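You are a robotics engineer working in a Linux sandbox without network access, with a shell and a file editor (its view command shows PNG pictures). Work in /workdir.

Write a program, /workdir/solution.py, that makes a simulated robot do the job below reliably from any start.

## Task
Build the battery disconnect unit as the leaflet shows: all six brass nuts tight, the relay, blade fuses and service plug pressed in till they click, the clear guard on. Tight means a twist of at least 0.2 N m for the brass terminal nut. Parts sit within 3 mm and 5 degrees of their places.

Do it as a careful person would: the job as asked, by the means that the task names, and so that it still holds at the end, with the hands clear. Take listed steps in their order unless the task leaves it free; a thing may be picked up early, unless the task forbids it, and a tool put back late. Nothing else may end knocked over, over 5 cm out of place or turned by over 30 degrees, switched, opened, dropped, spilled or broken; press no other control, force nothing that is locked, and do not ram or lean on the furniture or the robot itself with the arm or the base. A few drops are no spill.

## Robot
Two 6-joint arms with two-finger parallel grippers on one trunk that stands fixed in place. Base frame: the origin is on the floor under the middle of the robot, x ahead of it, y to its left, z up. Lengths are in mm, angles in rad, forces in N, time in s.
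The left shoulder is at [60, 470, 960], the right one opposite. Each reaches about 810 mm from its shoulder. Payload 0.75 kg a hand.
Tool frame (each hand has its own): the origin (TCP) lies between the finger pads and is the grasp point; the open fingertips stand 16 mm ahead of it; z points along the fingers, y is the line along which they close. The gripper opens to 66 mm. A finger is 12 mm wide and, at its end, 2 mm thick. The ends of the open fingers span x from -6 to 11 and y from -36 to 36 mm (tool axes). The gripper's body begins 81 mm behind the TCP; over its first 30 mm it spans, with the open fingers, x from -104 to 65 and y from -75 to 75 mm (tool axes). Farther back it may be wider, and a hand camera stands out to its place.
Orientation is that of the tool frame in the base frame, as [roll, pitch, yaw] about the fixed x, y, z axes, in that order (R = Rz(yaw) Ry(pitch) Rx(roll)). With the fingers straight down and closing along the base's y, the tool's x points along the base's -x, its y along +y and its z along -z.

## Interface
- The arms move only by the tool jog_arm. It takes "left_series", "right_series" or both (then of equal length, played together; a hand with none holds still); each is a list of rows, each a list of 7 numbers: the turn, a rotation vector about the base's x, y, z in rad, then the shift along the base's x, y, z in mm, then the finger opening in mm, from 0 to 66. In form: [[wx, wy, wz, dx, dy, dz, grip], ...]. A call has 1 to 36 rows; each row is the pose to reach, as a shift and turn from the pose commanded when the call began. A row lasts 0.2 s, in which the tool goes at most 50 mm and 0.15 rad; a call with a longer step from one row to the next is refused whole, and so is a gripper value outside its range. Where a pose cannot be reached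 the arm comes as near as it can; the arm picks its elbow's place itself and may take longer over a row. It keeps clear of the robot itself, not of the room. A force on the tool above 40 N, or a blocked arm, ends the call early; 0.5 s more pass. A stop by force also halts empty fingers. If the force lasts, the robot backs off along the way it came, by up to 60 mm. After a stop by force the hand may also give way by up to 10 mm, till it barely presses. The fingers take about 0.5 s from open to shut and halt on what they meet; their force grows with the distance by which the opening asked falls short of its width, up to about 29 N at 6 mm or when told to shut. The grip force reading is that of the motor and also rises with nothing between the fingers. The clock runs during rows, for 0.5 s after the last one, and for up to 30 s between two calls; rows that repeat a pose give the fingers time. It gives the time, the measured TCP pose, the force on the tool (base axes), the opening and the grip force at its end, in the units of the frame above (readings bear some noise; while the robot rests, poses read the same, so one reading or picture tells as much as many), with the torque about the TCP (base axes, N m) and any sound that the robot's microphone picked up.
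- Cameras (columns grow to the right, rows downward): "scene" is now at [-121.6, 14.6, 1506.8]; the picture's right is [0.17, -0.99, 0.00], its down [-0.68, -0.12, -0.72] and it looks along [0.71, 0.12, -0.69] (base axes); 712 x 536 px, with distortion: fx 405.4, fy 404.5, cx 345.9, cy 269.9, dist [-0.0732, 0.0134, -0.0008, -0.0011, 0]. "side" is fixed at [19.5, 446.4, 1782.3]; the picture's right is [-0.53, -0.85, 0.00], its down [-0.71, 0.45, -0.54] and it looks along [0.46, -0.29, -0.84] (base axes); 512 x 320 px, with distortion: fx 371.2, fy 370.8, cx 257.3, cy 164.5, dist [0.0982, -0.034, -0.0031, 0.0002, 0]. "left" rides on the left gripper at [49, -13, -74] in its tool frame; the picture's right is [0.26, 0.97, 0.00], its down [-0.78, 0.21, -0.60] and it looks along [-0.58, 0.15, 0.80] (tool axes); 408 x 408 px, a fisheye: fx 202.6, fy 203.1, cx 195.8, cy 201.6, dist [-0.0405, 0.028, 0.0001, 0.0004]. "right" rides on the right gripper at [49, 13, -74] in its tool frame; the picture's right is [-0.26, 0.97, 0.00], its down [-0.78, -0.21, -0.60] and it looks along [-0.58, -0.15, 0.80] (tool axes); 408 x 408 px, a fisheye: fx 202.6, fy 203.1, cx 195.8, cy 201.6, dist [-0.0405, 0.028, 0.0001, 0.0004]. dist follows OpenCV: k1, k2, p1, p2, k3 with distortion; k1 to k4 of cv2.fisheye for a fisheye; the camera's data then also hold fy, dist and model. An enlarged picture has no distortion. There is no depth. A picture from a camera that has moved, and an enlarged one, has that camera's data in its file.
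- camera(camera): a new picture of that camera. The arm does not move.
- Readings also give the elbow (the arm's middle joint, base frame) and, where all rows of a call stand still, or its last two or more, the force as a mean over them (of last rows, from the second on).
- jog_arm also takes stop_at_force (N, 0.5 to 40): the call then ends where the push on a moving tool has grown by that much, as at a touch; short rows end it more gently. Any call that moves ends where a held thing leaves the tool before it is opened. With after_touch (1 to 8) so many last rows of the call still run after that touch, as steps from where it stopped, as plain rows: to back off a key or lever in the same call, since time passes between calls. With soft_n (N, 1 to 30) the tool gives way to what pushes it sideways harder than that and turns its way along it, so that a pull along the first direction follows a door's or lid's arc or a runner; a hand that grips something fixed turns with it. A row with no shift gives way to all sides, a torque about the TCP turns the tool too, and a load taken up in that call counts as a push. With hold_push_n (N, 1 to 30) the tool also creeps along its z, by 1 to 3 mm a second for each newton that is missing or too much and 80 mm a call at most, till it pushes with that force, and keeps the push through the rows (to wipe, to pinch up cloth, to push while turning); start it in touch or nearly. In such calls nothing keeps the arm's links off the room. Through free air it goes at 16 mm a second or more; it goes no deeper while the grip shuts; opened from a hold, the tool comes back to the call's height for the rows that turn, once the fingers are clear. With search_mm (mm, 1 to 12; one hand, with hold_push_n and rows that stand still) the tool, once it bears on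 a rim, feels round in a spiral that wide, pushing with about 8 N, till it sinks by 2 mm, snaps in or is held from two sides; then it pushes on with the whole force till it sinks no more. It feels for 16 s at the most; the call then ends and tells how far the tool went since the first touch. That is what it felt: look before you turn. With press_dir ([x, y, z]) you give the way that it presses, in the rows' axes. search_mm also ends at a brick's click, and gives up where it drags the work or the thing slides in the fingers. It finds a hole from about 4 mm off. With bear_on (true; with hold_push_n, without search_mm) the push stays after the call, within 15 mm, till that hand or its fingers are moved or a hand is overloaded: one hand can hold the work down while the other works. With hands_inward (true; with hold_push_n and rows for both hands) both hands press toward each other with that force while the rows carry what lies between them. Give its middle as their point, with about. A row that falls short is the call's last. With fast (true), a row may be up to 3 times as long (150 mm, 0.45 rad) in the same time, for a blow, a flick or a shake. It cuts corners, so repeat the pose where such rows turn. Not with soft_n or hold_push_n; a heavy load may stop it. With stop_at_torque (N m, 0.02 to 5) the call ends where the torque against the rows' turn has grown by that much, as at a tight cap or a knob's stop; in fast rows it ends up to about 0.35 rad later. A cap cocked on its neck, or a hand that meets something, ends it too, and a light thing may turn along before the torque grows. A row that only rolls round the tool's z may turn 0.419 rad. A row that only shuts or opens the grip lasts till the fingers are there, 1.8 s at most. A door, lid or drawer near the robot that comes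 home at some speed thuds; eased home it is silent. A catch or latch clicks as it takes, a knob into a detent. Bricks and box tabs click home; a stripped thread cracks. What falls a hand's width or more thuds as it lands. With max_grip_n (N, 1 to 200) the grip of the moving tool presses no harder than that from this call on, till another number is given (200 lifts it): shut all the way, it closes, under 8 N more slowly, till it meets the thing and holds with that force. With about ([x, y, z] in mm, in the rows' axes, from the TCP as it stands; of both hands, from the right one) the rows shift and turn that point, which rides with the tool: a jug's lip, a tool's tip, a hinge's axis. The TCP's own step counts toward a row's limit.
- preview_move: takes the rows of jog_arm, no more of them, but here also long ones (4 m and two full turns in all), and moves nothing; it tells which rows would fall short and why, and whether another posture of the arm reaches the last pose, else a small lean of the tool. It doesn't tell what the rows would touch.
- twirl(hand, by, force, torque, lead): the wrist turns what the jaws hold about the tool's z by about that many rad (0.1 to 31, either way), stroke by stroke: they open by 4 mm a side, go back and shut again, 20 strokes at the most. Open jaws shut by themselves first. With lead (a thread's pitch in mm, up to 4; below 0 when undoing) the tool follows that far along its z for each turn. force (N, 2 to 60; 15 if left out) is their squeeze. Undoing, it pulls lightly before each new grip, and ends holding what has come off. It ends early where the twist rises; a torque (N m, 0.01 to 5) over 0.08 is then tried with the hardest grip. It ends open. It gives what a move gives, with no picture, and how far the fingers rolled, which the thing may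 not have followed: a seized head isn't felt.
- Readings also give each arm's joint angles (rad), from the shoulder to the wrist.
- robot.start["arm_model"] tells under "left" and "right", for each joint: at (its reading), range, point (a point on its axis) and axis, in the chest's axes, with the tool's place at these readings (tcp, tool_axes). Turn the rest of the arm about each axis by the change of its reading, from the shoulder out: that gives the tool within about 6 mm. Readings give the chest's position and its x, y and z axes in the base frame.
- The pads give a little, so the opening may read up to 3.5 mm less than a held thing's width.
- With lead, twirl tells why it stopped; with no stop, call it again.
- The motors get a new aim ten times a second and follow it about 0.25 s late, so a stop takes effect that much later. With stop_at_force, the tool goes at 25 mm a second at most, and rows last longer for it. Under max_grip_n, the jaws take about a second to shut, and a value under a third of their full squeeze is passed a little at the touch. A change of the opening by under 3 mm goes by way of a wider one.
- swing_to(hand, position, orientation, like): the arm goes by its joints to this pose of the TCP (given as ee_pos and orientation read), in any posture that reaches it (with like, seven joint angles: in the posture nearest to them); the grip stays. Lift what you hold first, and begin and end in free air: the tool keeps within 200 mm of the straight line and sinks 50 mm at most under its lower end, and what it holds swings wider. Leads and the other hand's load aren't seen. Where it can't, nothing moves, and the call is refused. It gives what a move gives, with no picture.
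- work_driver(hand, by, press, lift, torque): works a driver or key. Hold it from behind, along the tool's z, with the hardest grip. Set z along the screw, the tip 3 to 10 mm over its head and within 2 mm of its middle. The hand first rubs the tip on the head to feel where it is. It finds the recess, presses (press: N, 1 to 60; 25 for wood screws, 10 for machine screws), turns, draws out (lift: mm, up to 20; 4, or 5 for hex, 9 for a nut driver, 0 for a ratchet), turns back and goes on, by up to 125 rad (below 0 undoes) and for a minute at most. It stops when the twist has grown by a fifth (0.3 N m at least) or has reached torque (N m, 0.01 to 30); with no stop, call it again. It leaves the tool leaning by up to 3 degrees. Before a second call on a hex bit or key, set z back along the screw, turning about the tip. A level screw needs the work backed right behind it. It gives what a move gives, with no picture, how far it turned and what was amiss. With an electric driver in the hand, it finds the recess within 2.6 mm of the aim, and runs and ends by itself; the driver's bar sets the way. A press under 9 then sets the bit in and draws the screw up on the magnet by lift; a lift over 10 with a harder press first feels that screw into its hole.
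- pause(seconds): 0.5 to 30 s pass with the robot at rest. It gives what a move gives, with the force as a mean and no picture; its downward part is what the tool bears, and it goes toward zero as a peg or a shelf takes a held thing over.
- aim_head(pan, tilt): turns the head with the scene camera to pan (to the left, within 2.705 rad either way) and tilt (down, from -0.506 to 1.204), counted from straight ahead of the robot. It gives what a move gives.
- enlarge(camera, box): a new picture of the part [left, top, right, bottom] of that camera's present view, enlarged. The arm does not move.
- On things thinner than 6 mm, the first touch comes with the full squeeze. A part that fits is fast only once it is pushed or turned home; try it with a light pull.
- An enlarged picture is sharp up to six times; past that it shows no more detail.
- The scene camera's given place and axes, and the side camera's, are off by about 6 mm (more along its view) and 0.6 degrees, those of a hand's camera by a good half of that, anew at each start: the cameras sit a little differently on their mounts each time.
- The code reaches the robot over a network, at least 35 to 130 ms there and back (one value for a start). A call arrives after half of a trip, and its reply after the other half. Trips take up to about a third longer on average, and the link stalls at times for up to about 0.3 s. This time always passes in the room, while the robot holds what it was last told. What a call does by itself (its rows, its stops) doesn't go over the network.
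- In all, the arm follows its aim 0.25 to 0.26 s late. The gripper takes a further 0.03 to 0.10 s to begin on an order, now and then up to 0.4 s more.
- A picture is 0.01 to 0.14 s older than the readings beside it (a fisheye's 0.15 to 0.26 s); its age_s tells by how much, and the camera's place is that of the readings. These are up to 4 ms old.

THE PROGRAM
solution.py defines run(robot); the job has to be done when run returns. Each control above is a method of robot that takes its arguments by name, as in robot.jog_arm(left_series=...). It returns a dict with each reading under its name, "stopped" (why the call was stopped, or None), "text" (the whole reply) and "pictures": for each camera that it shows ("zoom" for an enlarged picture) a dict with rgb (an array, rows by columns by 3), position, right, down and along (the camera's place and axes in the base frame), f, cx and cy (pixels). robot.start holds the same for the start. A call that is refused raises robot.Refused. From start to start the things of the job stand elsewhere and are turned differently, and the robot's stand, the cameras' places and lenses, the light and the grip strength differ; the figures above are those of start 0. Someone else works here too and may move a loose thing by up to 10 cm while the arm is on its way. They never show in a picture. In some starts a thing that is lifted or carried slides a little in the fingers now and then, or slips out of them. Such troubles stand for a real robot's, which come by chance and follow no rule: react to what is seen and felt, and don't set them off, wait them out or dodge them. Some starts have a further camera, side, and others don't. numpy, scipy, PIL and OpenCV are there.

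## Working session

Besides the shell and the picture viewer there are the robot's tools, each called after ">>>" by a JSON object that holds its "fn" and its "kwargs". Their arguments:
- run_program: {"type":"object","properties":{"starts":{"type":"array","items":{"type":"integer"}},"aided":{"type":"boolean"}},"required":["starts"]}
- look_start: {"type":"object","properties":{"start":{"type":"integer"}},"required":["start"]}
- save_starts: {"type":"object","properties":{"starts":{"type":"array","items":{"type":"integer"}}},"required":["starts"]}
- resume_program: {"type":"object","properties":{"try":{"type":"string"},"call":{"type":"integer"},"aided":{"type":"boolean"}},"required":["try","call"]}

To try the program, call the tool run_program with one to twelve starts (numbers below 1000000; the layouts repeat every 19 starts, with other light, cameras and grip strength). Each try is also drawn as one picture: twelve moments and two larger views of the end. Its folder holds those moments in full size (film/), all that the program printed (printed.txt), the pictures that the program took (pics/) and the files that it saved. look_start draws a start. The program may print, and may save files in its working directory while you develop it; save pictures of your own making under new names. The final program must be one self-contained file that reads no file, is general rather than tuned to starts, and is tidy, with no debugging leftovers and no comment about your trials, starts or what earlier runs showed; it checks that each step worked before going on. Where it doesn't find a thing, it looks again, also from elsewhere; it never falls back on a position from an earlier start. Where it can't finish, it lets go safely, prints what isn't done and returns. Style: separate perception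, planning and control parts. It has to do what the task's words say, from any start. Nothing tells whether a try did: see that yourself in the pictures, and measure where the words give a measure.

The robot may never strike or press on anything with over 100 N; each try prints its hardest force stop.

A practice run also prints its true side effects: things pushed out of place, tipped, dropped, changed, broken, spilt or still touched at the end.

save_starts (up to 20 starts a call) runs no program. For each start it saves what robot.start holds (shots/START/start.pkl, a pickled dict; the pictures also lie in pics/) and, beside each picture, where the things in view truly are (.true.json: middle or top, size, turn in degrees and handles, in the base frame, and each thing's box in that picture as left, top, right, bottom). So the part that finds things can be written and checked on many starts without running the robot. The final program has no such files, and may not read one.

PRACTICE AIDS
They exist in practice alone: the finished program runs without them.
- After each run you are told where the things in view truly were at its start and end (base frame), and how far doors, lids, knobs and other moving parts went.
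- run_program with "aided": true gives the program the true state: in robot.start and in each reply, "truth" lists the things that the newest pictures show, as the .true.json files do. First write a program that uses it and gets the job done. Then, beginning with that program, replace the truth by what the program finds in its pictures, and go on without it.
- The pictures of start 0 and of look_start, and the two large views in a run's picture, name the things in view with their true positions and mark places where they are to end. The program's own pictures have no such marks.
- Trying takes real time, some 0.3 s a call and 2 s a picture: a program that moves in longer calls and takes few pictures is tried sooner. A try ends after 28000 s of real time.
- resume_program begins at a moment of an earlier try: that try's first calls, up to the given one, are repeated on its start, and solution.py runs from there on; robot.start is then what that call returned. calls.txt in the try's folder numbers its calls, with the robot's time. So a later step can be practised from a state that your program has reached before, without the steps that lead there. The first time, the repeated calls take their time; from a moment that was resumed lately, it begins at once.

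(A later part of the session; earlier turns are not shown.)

```bash
cd /workdir; wc -l src/*.py; cat solution.py; cat tmp/lg.sh
```

```text
   326 src/a_geometry.py
   128 src/b_kinematics.py
   271 src/c_fitting.py
   197 src/d_models.py
   216 src/e_search.py
   219 src/f_world.py
   233 src/g_control.py
   179 src/h_sight.py
   189 src/i_holds.py
   332 src/i_planning.py
   257 src/j_skills.py
   168 src/k_job.py
  2715 total
import sys; sys.path.insert(0,'/workdir/dev')
from rig import *
def run(robot):
    w=Job(robot)
    if start_number() not in (4,6): w.done+=[n for n in w.steps() if 'nut' in n]
    go(w)
#!/bin/bash
# usage: lg.sh RUN [starts]  -> troubles with their step
r=$1; shift
for d in $(if [ $# -gt 0 ]; then for s in $@; do echo runs/${r}_start$s; done; else ls -d runs/${r}_start*; fi); do echo "## $d"; awk '/\] ==/{step=$0; shown=0} /^Trouble|^Giving|^Not done|^The disc|^rss|CRASH|Error|did not fit|   ! .*(limit|left the|thud|block|crack)/{ if(!shown){print step; shown=1}; getline nx; if ($0 ~ /^Trouble/) print "  ",substr($0,10,90),substr(nx,1,index(nx,"]")); else {print "  ",substr($0,1,130); if (nx ~ /^Trouble|^Not done|^rss/) print "  ",substr(nx,1,130)} }' $d/printed.txt; done
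```

```bash
cd /workdir; cat src/g_control.py src/h_sight.py
```

```text
from b_kinematics import *  # build: drop
from c_fitting import *  # build: drop
from d_models import *  # build: drop
from collections import namedtuple  # build: import

# ----------------------------------------------------------------------------
# Control: moving a soft arm to where it truly is wanted
# ----------------------------------------------------------------------------

WIDEST = 66.0
MOST_ROWS = 36
BENT = 1.1      # with the elbow straighter than this, friction reads as a force near the stop's limit when the arm draws in


# grasp: the thing's pose in the tool frame; width: the opening's reading.
Held = namedtuple("Held", "thing grasp width")


class Trouble(Exception):
    """A step did not go as planned."""


class Lost(Trouble):
    """A thing is not where it was believed to be."""


class Link:
    """The calls to the robot, and its latest readings."""

    def __init__(self, robot):
        self.robot, self.readings, self.lenses = robot, robot.start, robot.start["pictures"]
        self.sounds = []
        self.calls = 0  # build: drop

    def call(self, name, **arguments):
        self.calls += 1  # build: drop
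        try:
            reply = getattr(self.robot, name)(**arguments)
        except self.robot.Refused as refusal:
            raise Trouble(f"the robot refused {name}: {refusal}") from None
        self.sounds += [reply["heard"]] if reply.get("heard") else []
        if reply.get("heard") or reply.get("stopped") and "torque grew" not in reply["stopped"]:  # build: drop
            print("   !", self.calls, name, reply.get("heard"), reply.get("stopped"))  # build: drop
        if "left_ee_pos" in reply:
            self.readings = reply
        return reply

    def shot(self, camera, bounds=None):
        if bounds is None:
            return self.call("camera", camera=camera)["pictures"][camera]
        return self.call("enlarge", camera=camera, box=[int(round(b)) for b in bounds])["pictures"]["zoom"]

    def tool(self, side):
        R = Rotation.from_euler("xyz", self.readings[side + "_orientation"]).as_matrix()
        return make_pose(R, self.readings[side + "_ee_pos"])


class Arm:
    """One arm. A joint rests short of its command by its friction and load, so commands lead the joints' way by that much."""

    STIFFNESS = 1e3 * np.array([120.0, 165.0, 220.0, 100.0, 100.0, 100.0])        # N mm for each rad

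    def __init__(self, link, side):
        self.link, self.side, self.chain = link, side, Chain(side)
        camera = inverse(link.tool(side)) @ Picture.stated_pose(link.lenses[side])
        self.model = Calibration(self.chain, camera)
        self.command = None
        self.way = np.ones(6)      # +1 or -1: the way in which each joint last moved
        self.opening = WIDEST
        self.held = None

    def joints(self):
        return self.chain.solve(self.link.tool(self.side))

    def pose(self):
        return self.model.pose(self.joints())

    def eye(self):
        return self.pose() @ self.model.mount()

    def bodies(self, q=None, opening=None):
        """The upper arm, the forearm, the palm and the two fingers."""
        upper, fore, tool = self.model.links(self.joints() if q is None else q)
        return [Body(UPPER_ARM_SHAPE, upper), Body(FOREARM_SHAPE, fore)] + hand_bodies(self.side, tool, self.width() if opening is None else opening)

    def width(self):
        return self.link.readings[self.side + "_gripper_width"]

    def force(self):
        return np.array(self.link.readings[self.side + "_ft_force"])

    def give(self, q, force, torque=(0, 0, 0)):
        """How far the joints give way when the tool exerts this force (N) and torque (N mm)."""
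        return self.chain.jacobian(q).T @ np.r_[force, torque] / self.STIFFNESS

    def lead(self, q, way):
        upper, fore, tool = self.chain.links(q)
        out = np.array([math.cos(q[0]), self.chain.sign * math.sin(q[0]), 0])
        wrist, forearm, hand = (fore[:3, 3] - upper[:3, 3]) @ out / 100, FOREARM * fore[:3, 2] @ out / 100, WRIST_TO_TOOL * tool[:3, 2] @ out / 100
        sag = np.array([0, 0.55 - 5.37 * wrist, -1.9 - 1.74 * (forearm + 0.3 * hand), 0, -hand, 0])
        friction = np.array([1.6, 7.4 + 2.69 * wrist, 7.2, 0.5, 3.0, 1.0])
        return 1e-3 * (sag + way * friction) + self.give(q, UP * (self.held.thing.kind.weight if self.held else 0))

    def resync(self):
        """Makes the commanded pose known, as it is neither at the start nor after a stop."""
        self.command = self.joints() + self.lead(self.joints(), 0)
        T = self.chain.pose(self.command)
        self.link.call("swing_to", hand=self.side, position=T[:3, 3].tolist(),
                       orientation=Rotation.from_matrix(T[:3, :3]).as_euler("xyz").tolist())

    def send(self, commands, opening=None, **options):
        """Commands these joint angles, a row each; a step that is too long for a row is cut up. Tells why it was stopped, if it was."""
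        self.opening = self.opening if opening is None else float(np.clip(opening, 0, WIDEST))
        steps = [self.command]
        for command in np.clip(commands, JOINT_RANGE[:, 0] + 0.005, JOINT_RANGE[:, 1] - 0.005):
            step = self.chain.jacobian((steps[-1] + command) / 2) @ (command - steps[-1])
            count = int(max(norm(step[:3]) / 44, norm(step[3:]) / (0.138 if norm((command - steps[-1])[:5]) > 1e-9 else 0.41))) + 1
            steps += list(np.linspace(steps[-1], command, count + 1)[1:])
        return play({self: steps[1:]}, **options)

    def rows(self, commands):
        origin = self.chain.pose(self.command)
        return [np.roll(difference(self.chain.pose(q), origin), 3).tolist() + [self.opening] for q in commands]

    def take_stock(self, command, stop):
        """After a call: keeps track of the command, and of the thing in the hand."""
        self.command = command
        if stop:
            self.resync()
        if self.held:
            thing = self.held.thing
            thing.pose = self.pose() @ self.held.grasp
            if self.width() < self.held.width - 4 or stop and "left the tool" in stop:
                self.held = None
                raise Lost(f"the {thing.kind.name} slipped from the {self.side} hand")

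    def commands_for(self, targets):
        """The commands under which the joints pass through these angles."""
        commands, farthest = [], self.joints()
        for target in targets:
            moves = ((target - farthest) * self.way > 0) | (np.abs(target - farthest) > 0.0015)
            self.way = np.where(moves, np.where(target > farthest, 1.0, -1.0), self.way)
            farthest = np.where(moves, target, farthest)
            commands.append(target + self.lead(target, self.way))
        return np.array(commands)

    def follow(self, targets, opening=None, **options):
        """Passes through these joint angles, a row each, and comes to rest. Tells why it was stopped, if it was."""
        return self.send(self.commands_for(list(targets) + [targets[-1]]), opening, **options)

    def paced(self, waypoints, speed):
        """Joint angles, one set for each row, along waypoints at up to speed (mm/s), with a soft start and end."""
        points = np.array([self.joints()] + list(waypoints))
        steps = [self.chain.jacobian((a + b) / 2) @ (b - a) for a, b in zip(points, points[1:])]
        speeds = np.minimum(speed, 25 + 350 * np.maximum(0, (points[1:, 2] + points[:-1, 2]) / 2 - 0.82))
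        time = np.r_[0, np.cumsum([max(norm(s[:3]), 300 * norm(s[3:]), 1e-6) for s in steps] / speeds)]
        count = int(time[-1] / 0.2) + 2
        pace = np.minimum(1, np.minimum(np.arange(count) + 1, np.arange(count)[::-1] + 1) / 2)
        return list(np.array([np.interp(np.cumsum(pace) / pace.sum() * time[-1], time, column) for column in points.T]).T)

    def glide(self, waypoints, speed=190.0, opening=None):
        """Goes through joint waypoints in free air. Friction alone may stop a stretched arm, which then goes on more slowly."""
        waypoints = np.array(waypoints)
        for attempt in range(4):
            stop = self.follow(self.paced(waypoints, speed), opening)
            if not stop:
                return self.confirm(self.model.pose(waypoints[-1]), 12.0)
            waypoints, speed = waypoints[np.abs(waypoints - self.joints()).sum(1).argmin():], min(speed, 40) / 2
            if attempt and self.joints()[2] < BENT:
                self._bend_elbow()
                waypoints = waypoints[np.argmax(np.r_[waypoints[:-1, 2] > BENT - 0.1, True]):]
        raise Trouble(f"the {self.side} arm was stopped: {stop}")

    def _bend_elbow(self):
        """Lifts by the shoulder, then bends the elbow: with one joint at a time the friction reads as less."""
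        q = self.joints()
        bend = BENT - q[2]
        for step in ((-0.6 * bend - 0.04, -0.02), (0.02, bend)):
            q = q + (0, *step, 0, -sum(step), 0)
            self.follow(self.paced([q], 40))

    def line(self, *poses):
        """Joint waypoints along straight lines from where the tool is through poses."""
        waypoints, last = [], self.pose()
        for T in poses:
            step = difference(T, last)
            count = int(max(norm(step[:3]) / 5, norm(step[3:]) / 0.05)) + 1
            waypoints += [nudge(last, step * (k + 1) / count) for k in range(count)]
            last = T
        return list(self.model.solve(np.array(waypoints)))

    def settle(self, T, within=1.3, tries=3):
        """Each command lands with an error of its own: goes to T again till the readings say that the tool is near."""
        aim = T
        for _ in range(tries):
            miss = difference(T, self.pose())
            if norm(miss[:3]) < within:
                break
            aim = nudge(aim, 0.35 * miss)
            self.follow([self.model.solve(aim)])
        self.confirm(T, 3.5)

    def confirm(self, T, within):
        if norm(difference(T, self.pose())[:3]) > within:
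            raise Trouble(f"the {self.side} hand did not get to where it was sent")

    def press(self, T, force):
        """Goes on to the pose T, and bears down there with this force."""
        commands = list(self.commands_for(self.paced(self.line(T), 15)))
        push = self.give(self.model.solve(T), -force * UP)
        return self.send(commands + [commands[-1] + share * push for share in np.r_[np.linspace(0, 1, int(force / 2.5) + 2)[1:], 1]])

    def ease(self, q=None):
        """Takes the push off the joints, so that they stay where they are, or creep toward q."""
        q = self.joints() if q is None else q
        self.send([q + self.lead(q, 0)])

    def grip(self, opening, **options):
        """Moves only the fingers."""
        self.send([self.command], opening, **options)


def play(commands, **options):
    """Sends each arm its joint commands, as many for one as for the other. Tells why they were stopped, if they were."""
    link = next(iter(commands)).link
    for first in range(0, max(map(len, commands.values())), MOST_ROWS):
        batches = {arm: steps[first:first + MOST_ROWS] for arm, steps in commands.items()}
        stop = link.call("jog_arm", **{arm.side + "_series": arm.rows(batch) for arm, batch in batches.items()}, **options)["stopped"]
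        for arm, batch in batches.items():
            arm.take_stock(batch[-1], stop)
        if stop:
            return stop
    return None
from f_world import *  # build: drop
from g_control import *  # build: drop

# ----------------------------------------------------------------------------
# Perception: taking pictures and measuring in them
# ----------------------------------------------------------------------------

HEAD_AIM = dict(pan=0.0, tilt=0.85)
SURVEYED = np.array(list(itertools.product((235, 880), (-690, 690), (740, 800))), float)


class Eyes:
    """The head's camera, which stays as it is aimed, and the cameras of the hands."""

    def __init__(self, link, world, arms):
        self.link, self.world, self.arms = link, world, arms
        self.head = None

    def robot(self):
        return [body for arm in self.arms for body in arm.bodies()]

    def scene(self):
        return self.world.bodies() + self.world.furniture + self.robot()

    def survey(self):
        """One sharp picture of the whole bench."""
        if self.head is None:
            self.link.call("aim_head", **HEAD_AIM)
        wide = self.link.shot("scene")
        self.head = self.head or Frame(Picture.stated_pose(wide))
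        picture = Picture(wide, self.head)
        pixels = np.clip(picture.project(SURVEYED), 0, picture.size)
        tile = np.round(picture.size / 5.5)
        starts = [np.linspace(a, b - t, int((b - a - t) / (t - 12)) + 2) for a, b, t in zip(pixels.min(0), pixels.max(0), tile)]
        tiles = [self.link.shot("scene", (u, v, u + tile[0], v + tile[1])) for v in starts[1] for u in starts[0]]
        return Picture(stitched(tiles, wide), self.head)

    def _close_up(self, camera, frame, points, margin):
        lens = Picture(self.link.lenses[camera], frame)
        pixels = np.clip(lens.project((points[:, None] + margin * np.vstack([np.eye(3), -np.eye(3)])).reshape(-1, 3)), 0, lens.size)
        size = lens.size * np.clip((np.ptp(pixels, axis=0) / lens.size).max(), 1 / 6, 1)
        if size[0] > 0.55 * lens.size[0]:
            return Picture(self.link.shot(camera), frame)
        low = np.clip((pixels.min(0) + pixels.max(0) - size) / 2, 0, lens.size - size)
        return Picture(self.link.shot(camera, np.r_[low, low + size]), frame)

    def from_head(self, points, margin=10.0):
        return self._close_up("scene", self.head, points, margin)

    def from_hand(self, arm, points=None, margin=5.0, frame=None):
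        """The hand's picture of these points, or its whole picture."""
        frame = frame or Frame(arm.eye())
        return Picture(self.link.shot(arm.side), frame) if points is None else self._close_up(arm.side, frame, points, margin)

    def take_bearings(self, arm):
        """Finds where the hand's camera is from the chassis and the mats, and corrects the arm's model. Tells whether it could."""
        q, frame = arm.joints(), Frame(arm.eye())
        doubt = arm.model.doubt(q)
        frame.belief, frame.weight = frame.pose.copy(), np.linalg.inv(2 * doubt)
        wide, marks = self.from_hand(arm, frame=frame), [self.world.chassis] + self.world.trays
        pairs, scene = [(wide, body) for body in marks], self.scene()
        if np.trace(doubt[3:, 3:]) > DEG ** 2:
            for step in (3, 2):
                Fit(pairs, [frame], scene, 400).run((step,), search=True)
        Fit(pairs, [frame], scene, 600).run((2, 1))
        close = self.from_hand(arm, apply(self.world.chassis.pose, [(-60, -75, 30), (60, -75, 30), (0, 36, 60)]), frame=frame)
        frame.expect(3, DEG)
        fit = Fit(pairs + [(close, self.world.chassis)], [frame], scene, 900).run((1, 1))
        quality, count = fit.quality(self.world.chassis)
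        self.last = fit, quality, count  # build: drop
        if quality > 0.3 and count > 100:
            arm.model.learn(q, frame.pose, frame.covariance)
            return True
        return False

    def share_seen(self, frame, body, points=None):
        """The share of a body, or of some points, that nothing else hides from a camera."""
        points = apply(body.pose, body.shape.skin(body.shape.radius / 4)) if points is None else points
        sight = points - frame.pose[:3, 3]
        far = cast_rays([other for other in self.scene() if other is not body], frame.pose[:3, 3], unit(sight))[0]
        return float(np.mean(far > np.linalg.norm(sight, axis=1) - 3))

    def inspect(self, thing, arm=None):
        """Measures anew where a loose thing lies, from the head and, if given, from a hand. Tells whether it is still about there."""
        others, kind = [body for body in self.scene() if body is not thing], thing.kind
        pictures, search, guesses = [], None, [thing.pose]
        if arm is None or self.share_seen(self.head, thing) > 0.5:
            pictures.append(self.from_head(thing.corners(), 15))
            colouring = self.world.coloured(pictures[0], others)
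            search = self.world.search_at(colouring, kind, pictures[0].project(apply(thing.pose, kind.plain.middle)))
        if arm:
            pictures.append(self.from_hand(arm, thing.corners(), 10))
        merit, seen = self.world.best_of(kind, guesses, pictures, others, search)
        self.note(seen.debug[2], f"inspect {kind.name} {merit:.2f}")  # build: drop
        across = norm(np.cross(seen.middle() - thing.middle(), unit(thing.middle() - self.head.pose[:3, 3])))
        if merit > 0.1 and (arm or across > 2.5 or kind.off(seen.pose, thing.pose)[1] > 8 * DEG):
            thing.pose = kind.nearest(seen.pose, thing.pose)
        return merit > 0.1

    def _with_head(self, thing, points, pictures):
        """Adds the head's picture of these points if enough of the thing shows. Gives the frames that are then free."""
        if self.share_seen(self.head, thing) < 0.25:
            return []
        pictures.append(self.from_head(points, 15))
        pictures[-1].frame = Frame(self.head.pose).expect(0.7, 0.01 * DEG)
        return [pictures[-1].frame]

    def _refit(self, thing, arm, guesses, spread, turn, axes=np.eye(3)):
        """Fits a thing near each of the guessed poses, give or take spread and turn. Keeps the best, and tells how well it fits."""
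        corners = np.vstack([apply(T, thing.shape.hull) for T in guesses])
        pictures, fits = [self.from_hand(arm, corners, 8)], []
        frames = self._with_head(thing, corners, pictures)
        for thing.pose in guesses:
            for frame in frames:
                frame.pose = frame.belief.copy()
            for searching, steps in ((True, (1.0, 0.5)), (False, (0.4, 0.2))):
                thing.expect(spread, turn, axes=axes)
                fit = Fit([(picture, thing) for picture in pictures], [thing] + frames, self.scene(), 400).run(steps, searching, thing.middle())
            fits.append((fit.quality()[0], thing.pose))
            self.note(fit, f"refit {thing.kind.name}")  # build: drop
        quality, thing.pose = max(fits, key=lambda fit: fit[0])
        return quality

    def see_held(self, arm, others=()):
        """Measures how the thing lies in the hand: about as believed, or in one of the other grasps. Tells whether it is there."""
        thing, tool = arm.held.thing, arm.pose()
        quality = self._refit(thing, arm, [tool @ grasp for grasp in (arm.held.grasp, *others)], (2, 1, 2), np.array([2, 4, 2]) * DEG, tool[:3, :3])
        print("   held q %.2f" % quality, difference(inverse(tool) @ thing.pose, arm.held.grasp) * [1, 1, 1, 57, 57, 57])  # build: drop
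        arm.held = arm.held._replace(grasp=inverse(tool) @ thing.pose)
        return quality > 0.25

    def see_left(self, arm, thing):
        """Measures where a thing lies that the hand has just let go of. Tells whether it is about where it was left."""
        before = thing.pose  # build: drop
        quality = self._refit(thing, arm, [thing.pose], 2.0, 3 * DEG)
        print("   left q %.2f" % quality, difference(thing.pose, before) * [1, 1, 1, 57, 57, 57])  # build: drop
        return quality > 0.25

    def see_seat(self, arm, sights):
        """Measures the held thing and the chassis together, round these points. Gives the chassis' pose as the arm's model sees it."""
        thing, tool, frame = arm.held.thing, arm.pose(), Frame(arm.eye())
        pictures = [self.from_hand(arm, point[None], 22, frame) for point in sights if self.share_seen(frame, thing, point + 12 * np.vstack([np.eye(3), -np.eye(3)])) > 0.3]
        pictures.append(self.from_hand(arm, frame=frame))
        chassis = Thing(CHASSIS, self.world.chassis.pose).expect(1.0, 0.2 * DEG)
        thing.expect((0.7, 0.4, 0.7), np.array([0.7, 1.5, 0.7]) * DEG, axes=tool[:3, :3])
        free = [thing, chassis] + self._with_head(thing, sights, pictures)
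        scene = [chassis if body is self.world.chassis else body for body in self.scene()]
        fit = Fit(list(itertools.product(pictures, (thing, chassis))), free, scene, 400).run((0.5, 0.25, 0.2), at=thing.middle())
        self.note(fit, f"seat {thing.kind.name}")  # build: drop
        arm.held = arm.held._replace(grasp=inverse(tool) @ thing.pose)
        return chassis.pose

    def see_chassis(self, spread=2.0):
        """Measures anew, from the head, where the chassis stands."""
        chassis = Thing(CHASSIS, self.world.chassis.pose)
        picture = self.from_head(chassis.corners(), 3 * spread)
        scene = [chassis if body is self.world.chassis else body for body in self.scene()]
        for searching, size in ((True, spread), (False, 1.0)):
            chassis.expect((size, size, 0.02), (1e-5, 1e-5, 0.5 * size * DEG))
            fit = Fit([(picture, chassis)], [chassis], scene, 1200).run((max(1, size / 2), 0.6), searching, chassis.middle())
        self.note(fit, "chassis")  # build: drop
        print("   chassis q %.2f" % fit.quality()[0], (difference(chassis.pose, self.world.chassis.pose) * [1, 1, 1, 57, 57, 57])[[0, 1, 5]])  # build: drop
        if fit.quality()[0] > 0.25:
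            self.world.move_chassis(chassis.pose)
        return fit.quality()[0] > 0.25

    def take_stock(self, kinds=PARTS):
        """Surveys the bench: forgets the loose things that are gone from their spots, and seeks those of these kinds that are missing."""
        picture, robot = self.survey(), self.robot()
        for thing in [thing for thing in self.world.things if not thing.place]:
            if self.share_seen(self.head, thing) > 0.5 and not self.world.shows(picture, thing, [body for body in self.scene() if body is not thing]):
                print("   gone:", thing.kind.name)  # build: drop
                self.world.things.remove(thing)
        self.world.find(picture, kinds, robot)
        __import__("rig").keep_scene(picture, self)  # build: drop

    def note(self, fit, text):  # build: drop
        import rig  # build: drop
        rig.show(fit, text)  # build: drop
```

```bash
cd /workdir; cat src/j_skills.py src/k_job.py
```

```text
from i_planning import *  # build: drop

# ----------------------------------------------------------------------------
# Control: the skills
# ----------------------------------------------------------------------------

TWIST = 0.24        # a nut is turned till it resists with this torque (N m)
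TOW_FORCE = 7.0     # what each hand pulls with to slide the chassis (N)


class Worker:
    """The robot at its bench."""

    def __init__(self, robot):
        self.link, self.world = Link(robot), World()
        self.arms = [Arm(self.link, side) for side in SIDES]
        self.eyes, self.planner = Eyes(self.link, self.world, self.arms), Planner(self.world, self.arms)

    def say(self, *words):  # build: drop
        print(f"[{self.link.calls} {self.link.readings['clock']:.0f}s c{__import__('time').process_time():.0f} f{__import__('rig')._n[0]}]", *words)  # build: drop

    # Getting about

    @staticmethod
    def rest_posture(arm):
        return arm.chain.solve(make_pose(tool_axes(0, 0, math.pi), (270, -610 * arm.chain.sign, 1020)))

    def clear_view(self):
        """Takes both arms out of the head's view, before anything is known of the bench."""
        for arm in self.arms:
            arm.resync()
            arm.glide([self.planner.lifted(arm, arm.joints(), 1020), self.rest_posture(arm)])

    def travel(self, arm, q, opening=None):
        opening = arm.opening if opening is None else opening
        arm.glide(self.planner.route(arm, q, max(opening, arm.width()), arm.held), 120 if arm.held else 190, opening)

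    def park(self, arm):
        if np.abs(arm.joints() - self.rest_posture(arm)).max() > 0.1:
            self.travel(arm, self.rest_posture(arm))

    def make_way(self, arm=None):
        for other in self.arms:
            if other is not arm:
                self.park(other)

    def back_off(self, arm, upward=False):
        """Draws the hand back along its fingers, or straight up, as far as the arm allows."""
        T = arm.pose()
        poses = np.array([shift(z=LIFT * share) @ T if upward else backed(T, HOVER * share) for share in np.linspace(1, 0.3, 8)])
        arm.glide(arm.line(poses[np.argmax(np.r_[joint_slack(arm.model.solve(poses[:-1])) > -0.05, True])]), 60)

    def calibrate(self, arm, views=9):
        """Looks at the chassis from the postures in which the arm's model is least sure."""
        lookouts = self.planner.lookouts(arm, apply(self.world.chassis.pose, (0, 0, 40)))
        for _ in range(2 * views):
            if len(arm.model.sightings) >= views or not lookouts:
                break
            if arm.model.sightings:
                k = np.argmax([np.linalg.slogdet(arm.model.doubt(q))[1] - 0.15 * norm(q - arm.joints()) for q in lookouts])
            else:
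                k = np.argmin([arm.model.pose(q)[2, 2] + abs(q[3]) + abs(q[5]) / 3 for q in lookouts])
            self.travel(arm, lookouts.pop(k), WIDEST)
            self.eyes.take_bearings(arm)
        if len(arm.model.sightings) < 4:
            raise Trouble(f"the {arm.side} hand's camera could not find the chassis")
        self.say("calibrated", len(arm.model.sightings), np.abs(arm.model.misses()[:, :3]).max(1))  # build: drop
        self.park(arm)

    def look_from_near(self, point):
        """Brings the nearer arm's camera to where it sees a point well. Gives the arm."""
        arm = min(self.arms, key=lambda arm: norm(arm.chain.shoulder - point))
        lookouts = self.planner.lookouts(arm, point)
        if not lookouts:
            raise Trouble("no hand can get a look at that spot")
        self.make_way(arm)
        self.travel(arm, min(lookouts, key=lambda q: norm((arm.model.pose(q) @ arm.model.mount())[:3, 3] - point - 100 * UP)), WIDEST)
        return arm

    # Taking and leaving

    def take(self, move):
        """Picks a thing up. Tells whether it lay as the move was planned for; if not, it is left lying."""
        arm, thing, planned = move.arm, move.thing, move.thing.pose
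        self.make_way(arm)
        self.travel(arm, arm.model.solve(backed(planned @ move.pick)), move.opening)
        if not self.eyes.inspect(thing, arm):
            raise Lost(f"the {thing.kind.name} is not where it was")
        far, turn = thing.kind.off(thing.pose, planned)
        T = self.planner.off_the_ground(thing, thing.pose @ move.pick, move.opening)
        self.say("take", thing.kind.name, arm.side, "off %.1f %.1f tilt %.0f up %.1f" % (far, turn / DEG, 180 - tilt_of(T) / DEG, (T - thing.pose @ move.pick)[2, 3]))  # build: drop
        if far > 4 or turn > 9 * DEG or joint_slack(arm.model.solve(T)) < -0.005:
            return False
        arm.glide(arm.line(backed(T, HOVER - 10), T), 40)
        arm.settle(T)
        found = inverse(arm.pose()) @ thing.pose
        print("   at grasp", difference(arm.pose(), T) * [1, 1, 1, 57, 57, 57], end=" ")  # build: drop
        arm.grip(0)
        print("width", arm.width(), move.width, self.link.readings[arm.side + "_finger_force"])  # build: drop
        skewed = not np.allclose(move.pick, move.hold)
        if not -5 < arm.width() - move.width < 3 + 8 * skewed:
            raise Trouble(f"the fingers did not close on the {thing.kind.name}")
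        centre = apply(found @ move.hold, PINCH)
        centred = shift(y=-centre[1]) @ found
        arm.held = Held(thing, turned_about(centred, rotation_between((found @ move.hold)[:3, 1], Y_AXIS), centre * (1, 0, 1)), arm.width() - 8 * skewed)
        self.back_off(arm, upward=True)
        if not self.eyes.see_held(arm, [centred, blend(centred, arm.held.grasp, 0.5)] * skewed):
            raise Trouble(f"the {thing.kind.name} is not in the hand as it should be")
        return True

    def let_go(self, arm):
        arm.held = None
        arm.grip(arm.width() + 9)
        self.back_off(arm)

    def set_down(self, arm, pose):
        """Puts the held thing on the bench."""
        thing = arm.held.thing
        self.travel(arm, arm.model.solve(shift(z=25) @ pose @ inverse(arm.held.grasp)))
        self.eyes.see_held(arm)
        T = self.planner.off_the_ground(thing, shift(z=-0.8) @ pose @ inverse(arm.held.grasp), arm.width() + 5)
        arm.glide(arm.line(shift(z=15) @ T, T), 30)
        self.let_go(arm)
        if not (self.eyes.see_left(arm, thing) or self.eyes.inspect(thing, arm)):
            raise Lost(f"the {thing.kind.name} is not where it was set down")

    # Fitting

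    def aim(self, arm, goal, place):
        """Brings the held thing just over its goal on the chassis. Gives the chassis' pose as the arm's model sees it."""
        chassis, over = self.world.chassis.pose, shift(z=place.depth + 5) @ goal
        if not self.eyes.see_held(arm):
            raise Trouble(f"the {place.name} is not in the hand as it should be")
        for _ in range(3):
            T = chassis @ over @ inverse(arm.held.grasp)
            arm.glide(arm.line(T), 30)
            arm.confirm(T, 4.5)
            chassis = self.eyes.see_seat(arm, apply(chassis @ goal, place.sights))
            change = difference(chassis @ over @ inverse(arm.held.grasp), T)
            print("   aim", change * [1, 1, 1, 57, 57, 57], difference(chassis, self.world.chassis.pose)[:3])  # build: drop
            if norm(change[:3]) < 1.5 and norm(change[3:]) < 1.5 * DEG:
                break
        return chassis

    def enter(self, arm, chassis, goal, place):
        """Lowers the held thing onto its place, a little aside at each new attempt. Tells whether it went in."""
        for k in range(6):
            aside = shift(*0.55 * math.sqrt(k) * np.array([math.cos(2.4 * k), math.sin(2.4 * k)]))
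            above, below = (chassis @ aside @ shift(z=place.depth + z) @ goal @ inverse(arm.held.grasp) for z in (3.5, -place.entered - 3.5))
            arm.follow(arm.paced(arm.line(above, below), 12))
            off = difference(inverse(chassis) @ arm.held.thing.pose, goal)
            print("   enter", k, place.depth, off * [1, 1, 1, 57, 57, 57], arm.force())  # build: drop
            if off[2] < place.depth - place.entered + 0.25 * min(k, 3):
                return True
        return False

    def seat(self, arm, goal, place):
        """Puts the held thing into its place, at the pose goal on the chassis, and lets go of it."""
        thing, over = arm.held.thing, self.world.chassis.pose @ shift(z=place.depth + 16) @ goal
        for _ in range(3):
            self.travel(arm, arm.model.solve(over @ inverse(arm.held.grasp)))
            chassis = self.aim(arm, goal, place)
            self.link.sounds.clear()
            if self.enter(arm, chassis, goal, place):
                break
        else:
            raise Trouble(f"the {place.name} did not go in")
        for force in (0, 6, 12, 17, 22, 27) if place.clicks else () if place.kind is NUT else (2,):
            stop = arm.press(chassis @ goal @ inverse(arm.held.grasp), force)
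            print("   press", force, difference(inverse(chassis) @ thing.pose, goal) * [1, 1, 1, 57, 57, 57], arm.force(), self.link.sounds)  # build: drop
            if stop or self.link.sounds:
                break
        arm.ease()
        self.let_go(arm)
        seen = self.eyes.see_left(arm, thing)
        off = difference(inverse(chassis) @ thing.pose, goal)
        self.say("seated", place.name, seen, off * [1, 1, 1, 57, 57, 57], self.link.sounds)  # build: drop
        if not seen or norm(off[:2]) > 2.8 or off[2] > (place.depth - 0.3 if place.kind is NUT else 2.0) or norm(off[3:5]) > 4.5 * DEG:
            raise Trouble(f"the {place.name} does not sit in its place")
        if place.clicks and not self.link.sounds:
            raise Trouble(f"the {place.name} did not click")
        thing.place = place

    def screw(self, nut):
        """Turns a nut that sits on its stud, stroke by stroke, till it is tight."""
        end = (self.world.chassis.pose @ nut.place.pose)[:3, 3]
        arm, poses = self.planner.strokes(nut, end)
        self.make_way(arm)
        self.travel(arm, arm.model.solve(backed(shift(*nut.pose[:3, 3]) @ poses[0], 32)), NUT_OPENING)
        if not self.eyes.see_left(arm, nut):
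            nut.place = None
            raise Lost("the nut is no longer on its stud")
        centre, upright = nut.pose[:3, 3].copy(), poses[0, 2, 2] < -0.999
        self.say("strokes", arm.side, len(poses), "tilt %.0f" % (180 - tilt_of(poses[0]) / DEG), centre - end)  # build: drop
        arm.glide(arm.line(backed(shift(*centre) @ poses[0], 25), shift(*centre) @ poses[0]), 40)
        turns, stops, drop = 0.0, 0, PITCH * STROKE_STEP / 360
        while stops < 2 and turns < 10:
            free = int((centre[2] - end[2] - 1.7) / drop)
            brisk = upright and free > 8 and not stops
            stroke = shift(*centre) @ (poses[:free] @ shift(PINCH[0]) if brisk else poses[:MOST_ROWS - 1])
            stops = stops + 1 if self._stroke(arm, stroke, brisk) else 0
            turns += (len(stroke) - 1) * STROKE_STEP / 360
            centre[2] = max(centre[2] - drop * (len(stroke) - 1), end[2])
        self.back_off(arm)
        nut.pose = make_pose(nut.pose[:3, :3], np.r_[centre[:2], end[2]])
        seen = self.eyes.see_left(arm, nut)
        self.say("screwed %.1f turns" % turns, stops, seen, nut.pose[:3, 3] - end)  # build: drop
        if stops < 2 or not seen or nut.pose[2, 3] > end[2] + 2.5:
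            raise Trouble(f"the {nut.place.name} did not get tight")

    def _stroke(self, arm, poses, brisk):
        """Turns the nut through these poses of the tool, if brisk by the wrist alone, and goes back with open fingers. Tells whether it resisted."""
        postures = arm.model.solve(poses)
        if np.abs(postures[:, 5] - arm.joints()[5]).argmin():
            arm.follow(postures[:np.abs(postures[:, 5] - arm.joints()[5]).argmin() + 1][::-1])
        arm.settle(poses[0], 1.6, 2)
        if brisk:
            arm.ease(postures[0])
        arm.grip(0)
        width = arm.width()  # build: drop
        if arm.width() < 20:
            raise Trouble("the fingers missed the nut")
        commands = [np.r_[arm.command[:5], postures[-1, 5]]] if brisk else arm.commands_for(list(postures[1:]) + [postures[-1]])
        stop = arm.send(commands, stop_at_torque=TWIST)
        print("   stroke", brisk, "%.0f/%.0f" % (abs(arm.joints()[5] - postures[0, 5]) / DEG, (len(poses) - 1) * 7.5), width, arm.width(), bool(stop), arm.force(), apply(arm.pose(), PINCH * (not brisk, 0, 1)) - apply(poses[0], PINCH * (not brisk, 0, 1))) if stop or len(poses) > 20 else None  # build: drop
        arm.grip(NUT_OPENING)
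        if brisk and not stop:
            arm.send([np.r_[arm.command[:5], postures[0, 5]]])
        return bool(stop) and "force" not in stop

    def tow(self, goal):
        """Slides the chassis to the pose goal, with a hand on a post at either side."""
        tools, way = self.planner.tow_holds(goal), (goal - self.world.chassis.pose)[:3, 3]
        for arm, T in zip(self.arms, tools):
            self.travel(arm, arm.model.solve(backed(T)), 36)
            arm.glide(arm.line(T), 40)
            arm.settle(T)
            arm.grip(0)
            self.say("tow grip", arm.width(), arm.joints()[2])  # build: drop
            if not 14 < arm.width() < 27:
                raise Trouble("the fingers did not close on a post")
        shares, commands = np.r_[0, 0, np.linspace(0, 1, int(norm(way) / 3) + 2), 1], {}
        for arm in self.arms:
            postures = arm.model.solve(np.array([shift(*way * share) @ arm.pose() for share in shares]))
            commands[arm] = arm.commands_for(postures) + [arm.give(q, TOW_FORCE * min(1, k / 3) * unit(way)) for k, q in enumerate(postures)]
        stop = play(commands)
        gone = np.mean([(arm.pose() - T)[:3, 3] for arm, T in zip(self.arms, tools)], 0)
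        self.say("towed", way, gone, stop, [arm.force() for arm in self.arms])  # build: drop
        self.world.move_chassis(shift(*gone[:2]) @ self.world.chassis.pose)
        for arm in self.arms:
            arm.ease()
            arm.grip(36)
        for arm in self.arms:
            self.back_off(arm)
        self.make_way()
        if not self.eyes.see_chassis(4.0):
            raise Lost("the chassis is not where it was left")
from j_skills import *  # build: drop
import contextlib  # build: import

# ----------------------------------------------------------------------------
# The job
# ----------------------------------------------------------------------------


class Job(Worker):
    ATTEMPTS = 6

    def __init__(self, robot):
        super().__init__(robot)
        self.done, self.shunned, self.keep_off = [], [], []

    def steps(self):
        """The steps in the leaflet's order, by name."""
        steps = {"chassis": self.bring_chassis}
        for place in PLACES:
            steps[place.name] = functools.partial(self.fit, place)
            if place.kind is NUT:
                steps[place.name + " tight"] = functools.partial(self.tighten, place)
        return steps

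    def run(self):
        try:
            if not self.world.chassis:
                self.prepare()
                __import__("rig").checkpoint(self, "cal")  # build: drop
            for name, step in self.steps().items():
                if name not in self.done:
                    self.say("==", name)  # build: drop
                    self.persist(step)
                    self.done.append(name)
                    __import__("rig").checkpoint(self, name.replace(" ", "_"))  # build: drop
        except Trouble as trouble:
            print(f"Giving up: {trouble}.")
        self.finish()
        left = [name for name in self.steps() if name not in self.done]
        print("Not done: " + ", ".join(left) + "." if left else "The disconnect unit is built.")

    def prepare(self):
        """Finds the bench and the things on it, and learns where the hands truly are."""
        self.clear_view()
        for _ in range(3):
            picture = self.eyes.survey()
            if self.world.lay_out(picture):
                break
        else:
            raise Trouble("the chassis is not to be seen")
        self.world.find(picture, PARTS)
        for arm in self.arms:
            self.calibrate(arm)

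    def persist(self, step):
        """Does a step; after any trouble the hands are cleared and the bench is looked over anew."""
        for attempt in range(self.ATTEMPTS):
            try:
                if attempt:
                    self.recover()
                return step()
            except Trouble as trouble:
                print(f"Trouble: {trouble}.")
                self.say("trouble")  # build: drop
        raise Trouble("the step failed again and again")

    def clear_hand(self, arm):
        """Sets down what the hand holds, or opens it, and takes it out of the way."""
        if arm.held:
            self.back_off(arm, upward=True)
            rest = self.planner.put_away(arm, self.keep_off)
            if rest is None:
                self.let_go(arm)
            else:
                self.set_down(arm, rest)
        elif np.abs(arm.joints() - self.rest_posture(arm)).max() > 0.1:
            self.let_go(arm)
        self.park(arm)

    def recover(self):
        for arm in self.arms:
            self.clear_hand(arm)
        self.eyes.see_chassis()
        self.eyes.take_stock()

    def finish(self):
        for arm, _ in itertools.product(self.arms if self.world.chassis else (), range(3)):
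            with contextlib.suppress(Trouble):
                self.clear_hand(arm)

    def carry_out(self, move, place=None):
        """Does a planned move, or what of it the thing's true pose allows. A move that fails is shunned from then on."""
        self.shunned.append(move)
        if self.take(move):
            arm, fits = move.arm, self.planner.putting_costs(move.arm, move.goal[None])[0] < np.inf
            if fits and move.final:
                self.seat(arm, inverse(self.world.chassis.pose) @ move.goal, place)
            else:
                rest = move.goal if fits else self.planner.put_away(arm, self.keep_off)
                if rest is None:
                    raise Trouble(f"there is nowhere to set the {move.thing.kind.name} down")
                self.set_down(arm, rest)
            if not fits:
                self.say("did not fit")  # build: drop
                return
        self.shunned.pop()

    def bring_chassis(self):
        """Draws the chassis within both arms' reach, after moving what is in its way or on the wrong side."""
        for _ in range(4):
            goal = self.planner.chassis_goal()
            if norm((goal - self.world.chassis.pose)[:3, 3]) < 12:
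                self.keep_off = []
                return
            self.keep_off = [self.planner.lane(goal)]
            self.stage(goal, self.keep_off[0])
            self.make_way()
            self.eyes.take_stock()
            if not any(lies_in(thing, self.keep_off[0]) for thing in self.world.things):
                self.tow(goal)
        raise Trouble("the chassis is not yet within reach")

    def stage(self, goal, lane):
        things = self.planner.allotment(goal)
        for k, place in sorted(((k, p) for k, p in enumerate(PLACES) if p.name in things), key=lambda kp: not lies_in(things[kp[1].name], lane)):
            ends = self.planner.ends(place, goal, self.planner.foreseen(goal, PLACES[:k]))[0]
            for _ in range(5):
                move = self.planner.staging_move(things[place.name], ends, lane, self.shunned)
                if not move:
                    break
                self.carry_out(move)

    def thing_for(self, place):
        """The loose thing that goes to a place. One that is missing is sought anew."""
        for search in (self.recover, functools.partial(self.seek, place.kind), None):
            thing = self.planner.allotment(self.world.chassis.pose).get(place.name)
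            if thing:
                return thing
            if search:
                search()
        raise Trouble(f"no {place.kind.name} is to be found")

    def seek(self, kind):
        pass

    def fit(self, place):
        if any(thing.place is place for thing in self.world.things):
            return
        self.eyes.see_chassis(1.0)
        for _ in range(10):
            thing = self.thing_for(place)
            move = self.planner.next_move(thing, place, self.shunned)
            self.say("plan %.1f" % self.planner.cost, move and (move.final, move.arm.side))  # build: drop
            if move:
                self.carry_out(move, place)
            elif not self.eyes.inspect(thing, self.look_from_near(thing.middle())):
                raise Lost(f"the {place.kind.name} is not where it was")
            if thing.place:
                return
        raise Trouble(f"there is no way to get the {place.name} into its place")

    def tighten(self, place):
        self.fit(place)
        self.screw(next(thing for thing in self.world.things if thing.place is place))


def run(robot):
    Job(robot).run()
```

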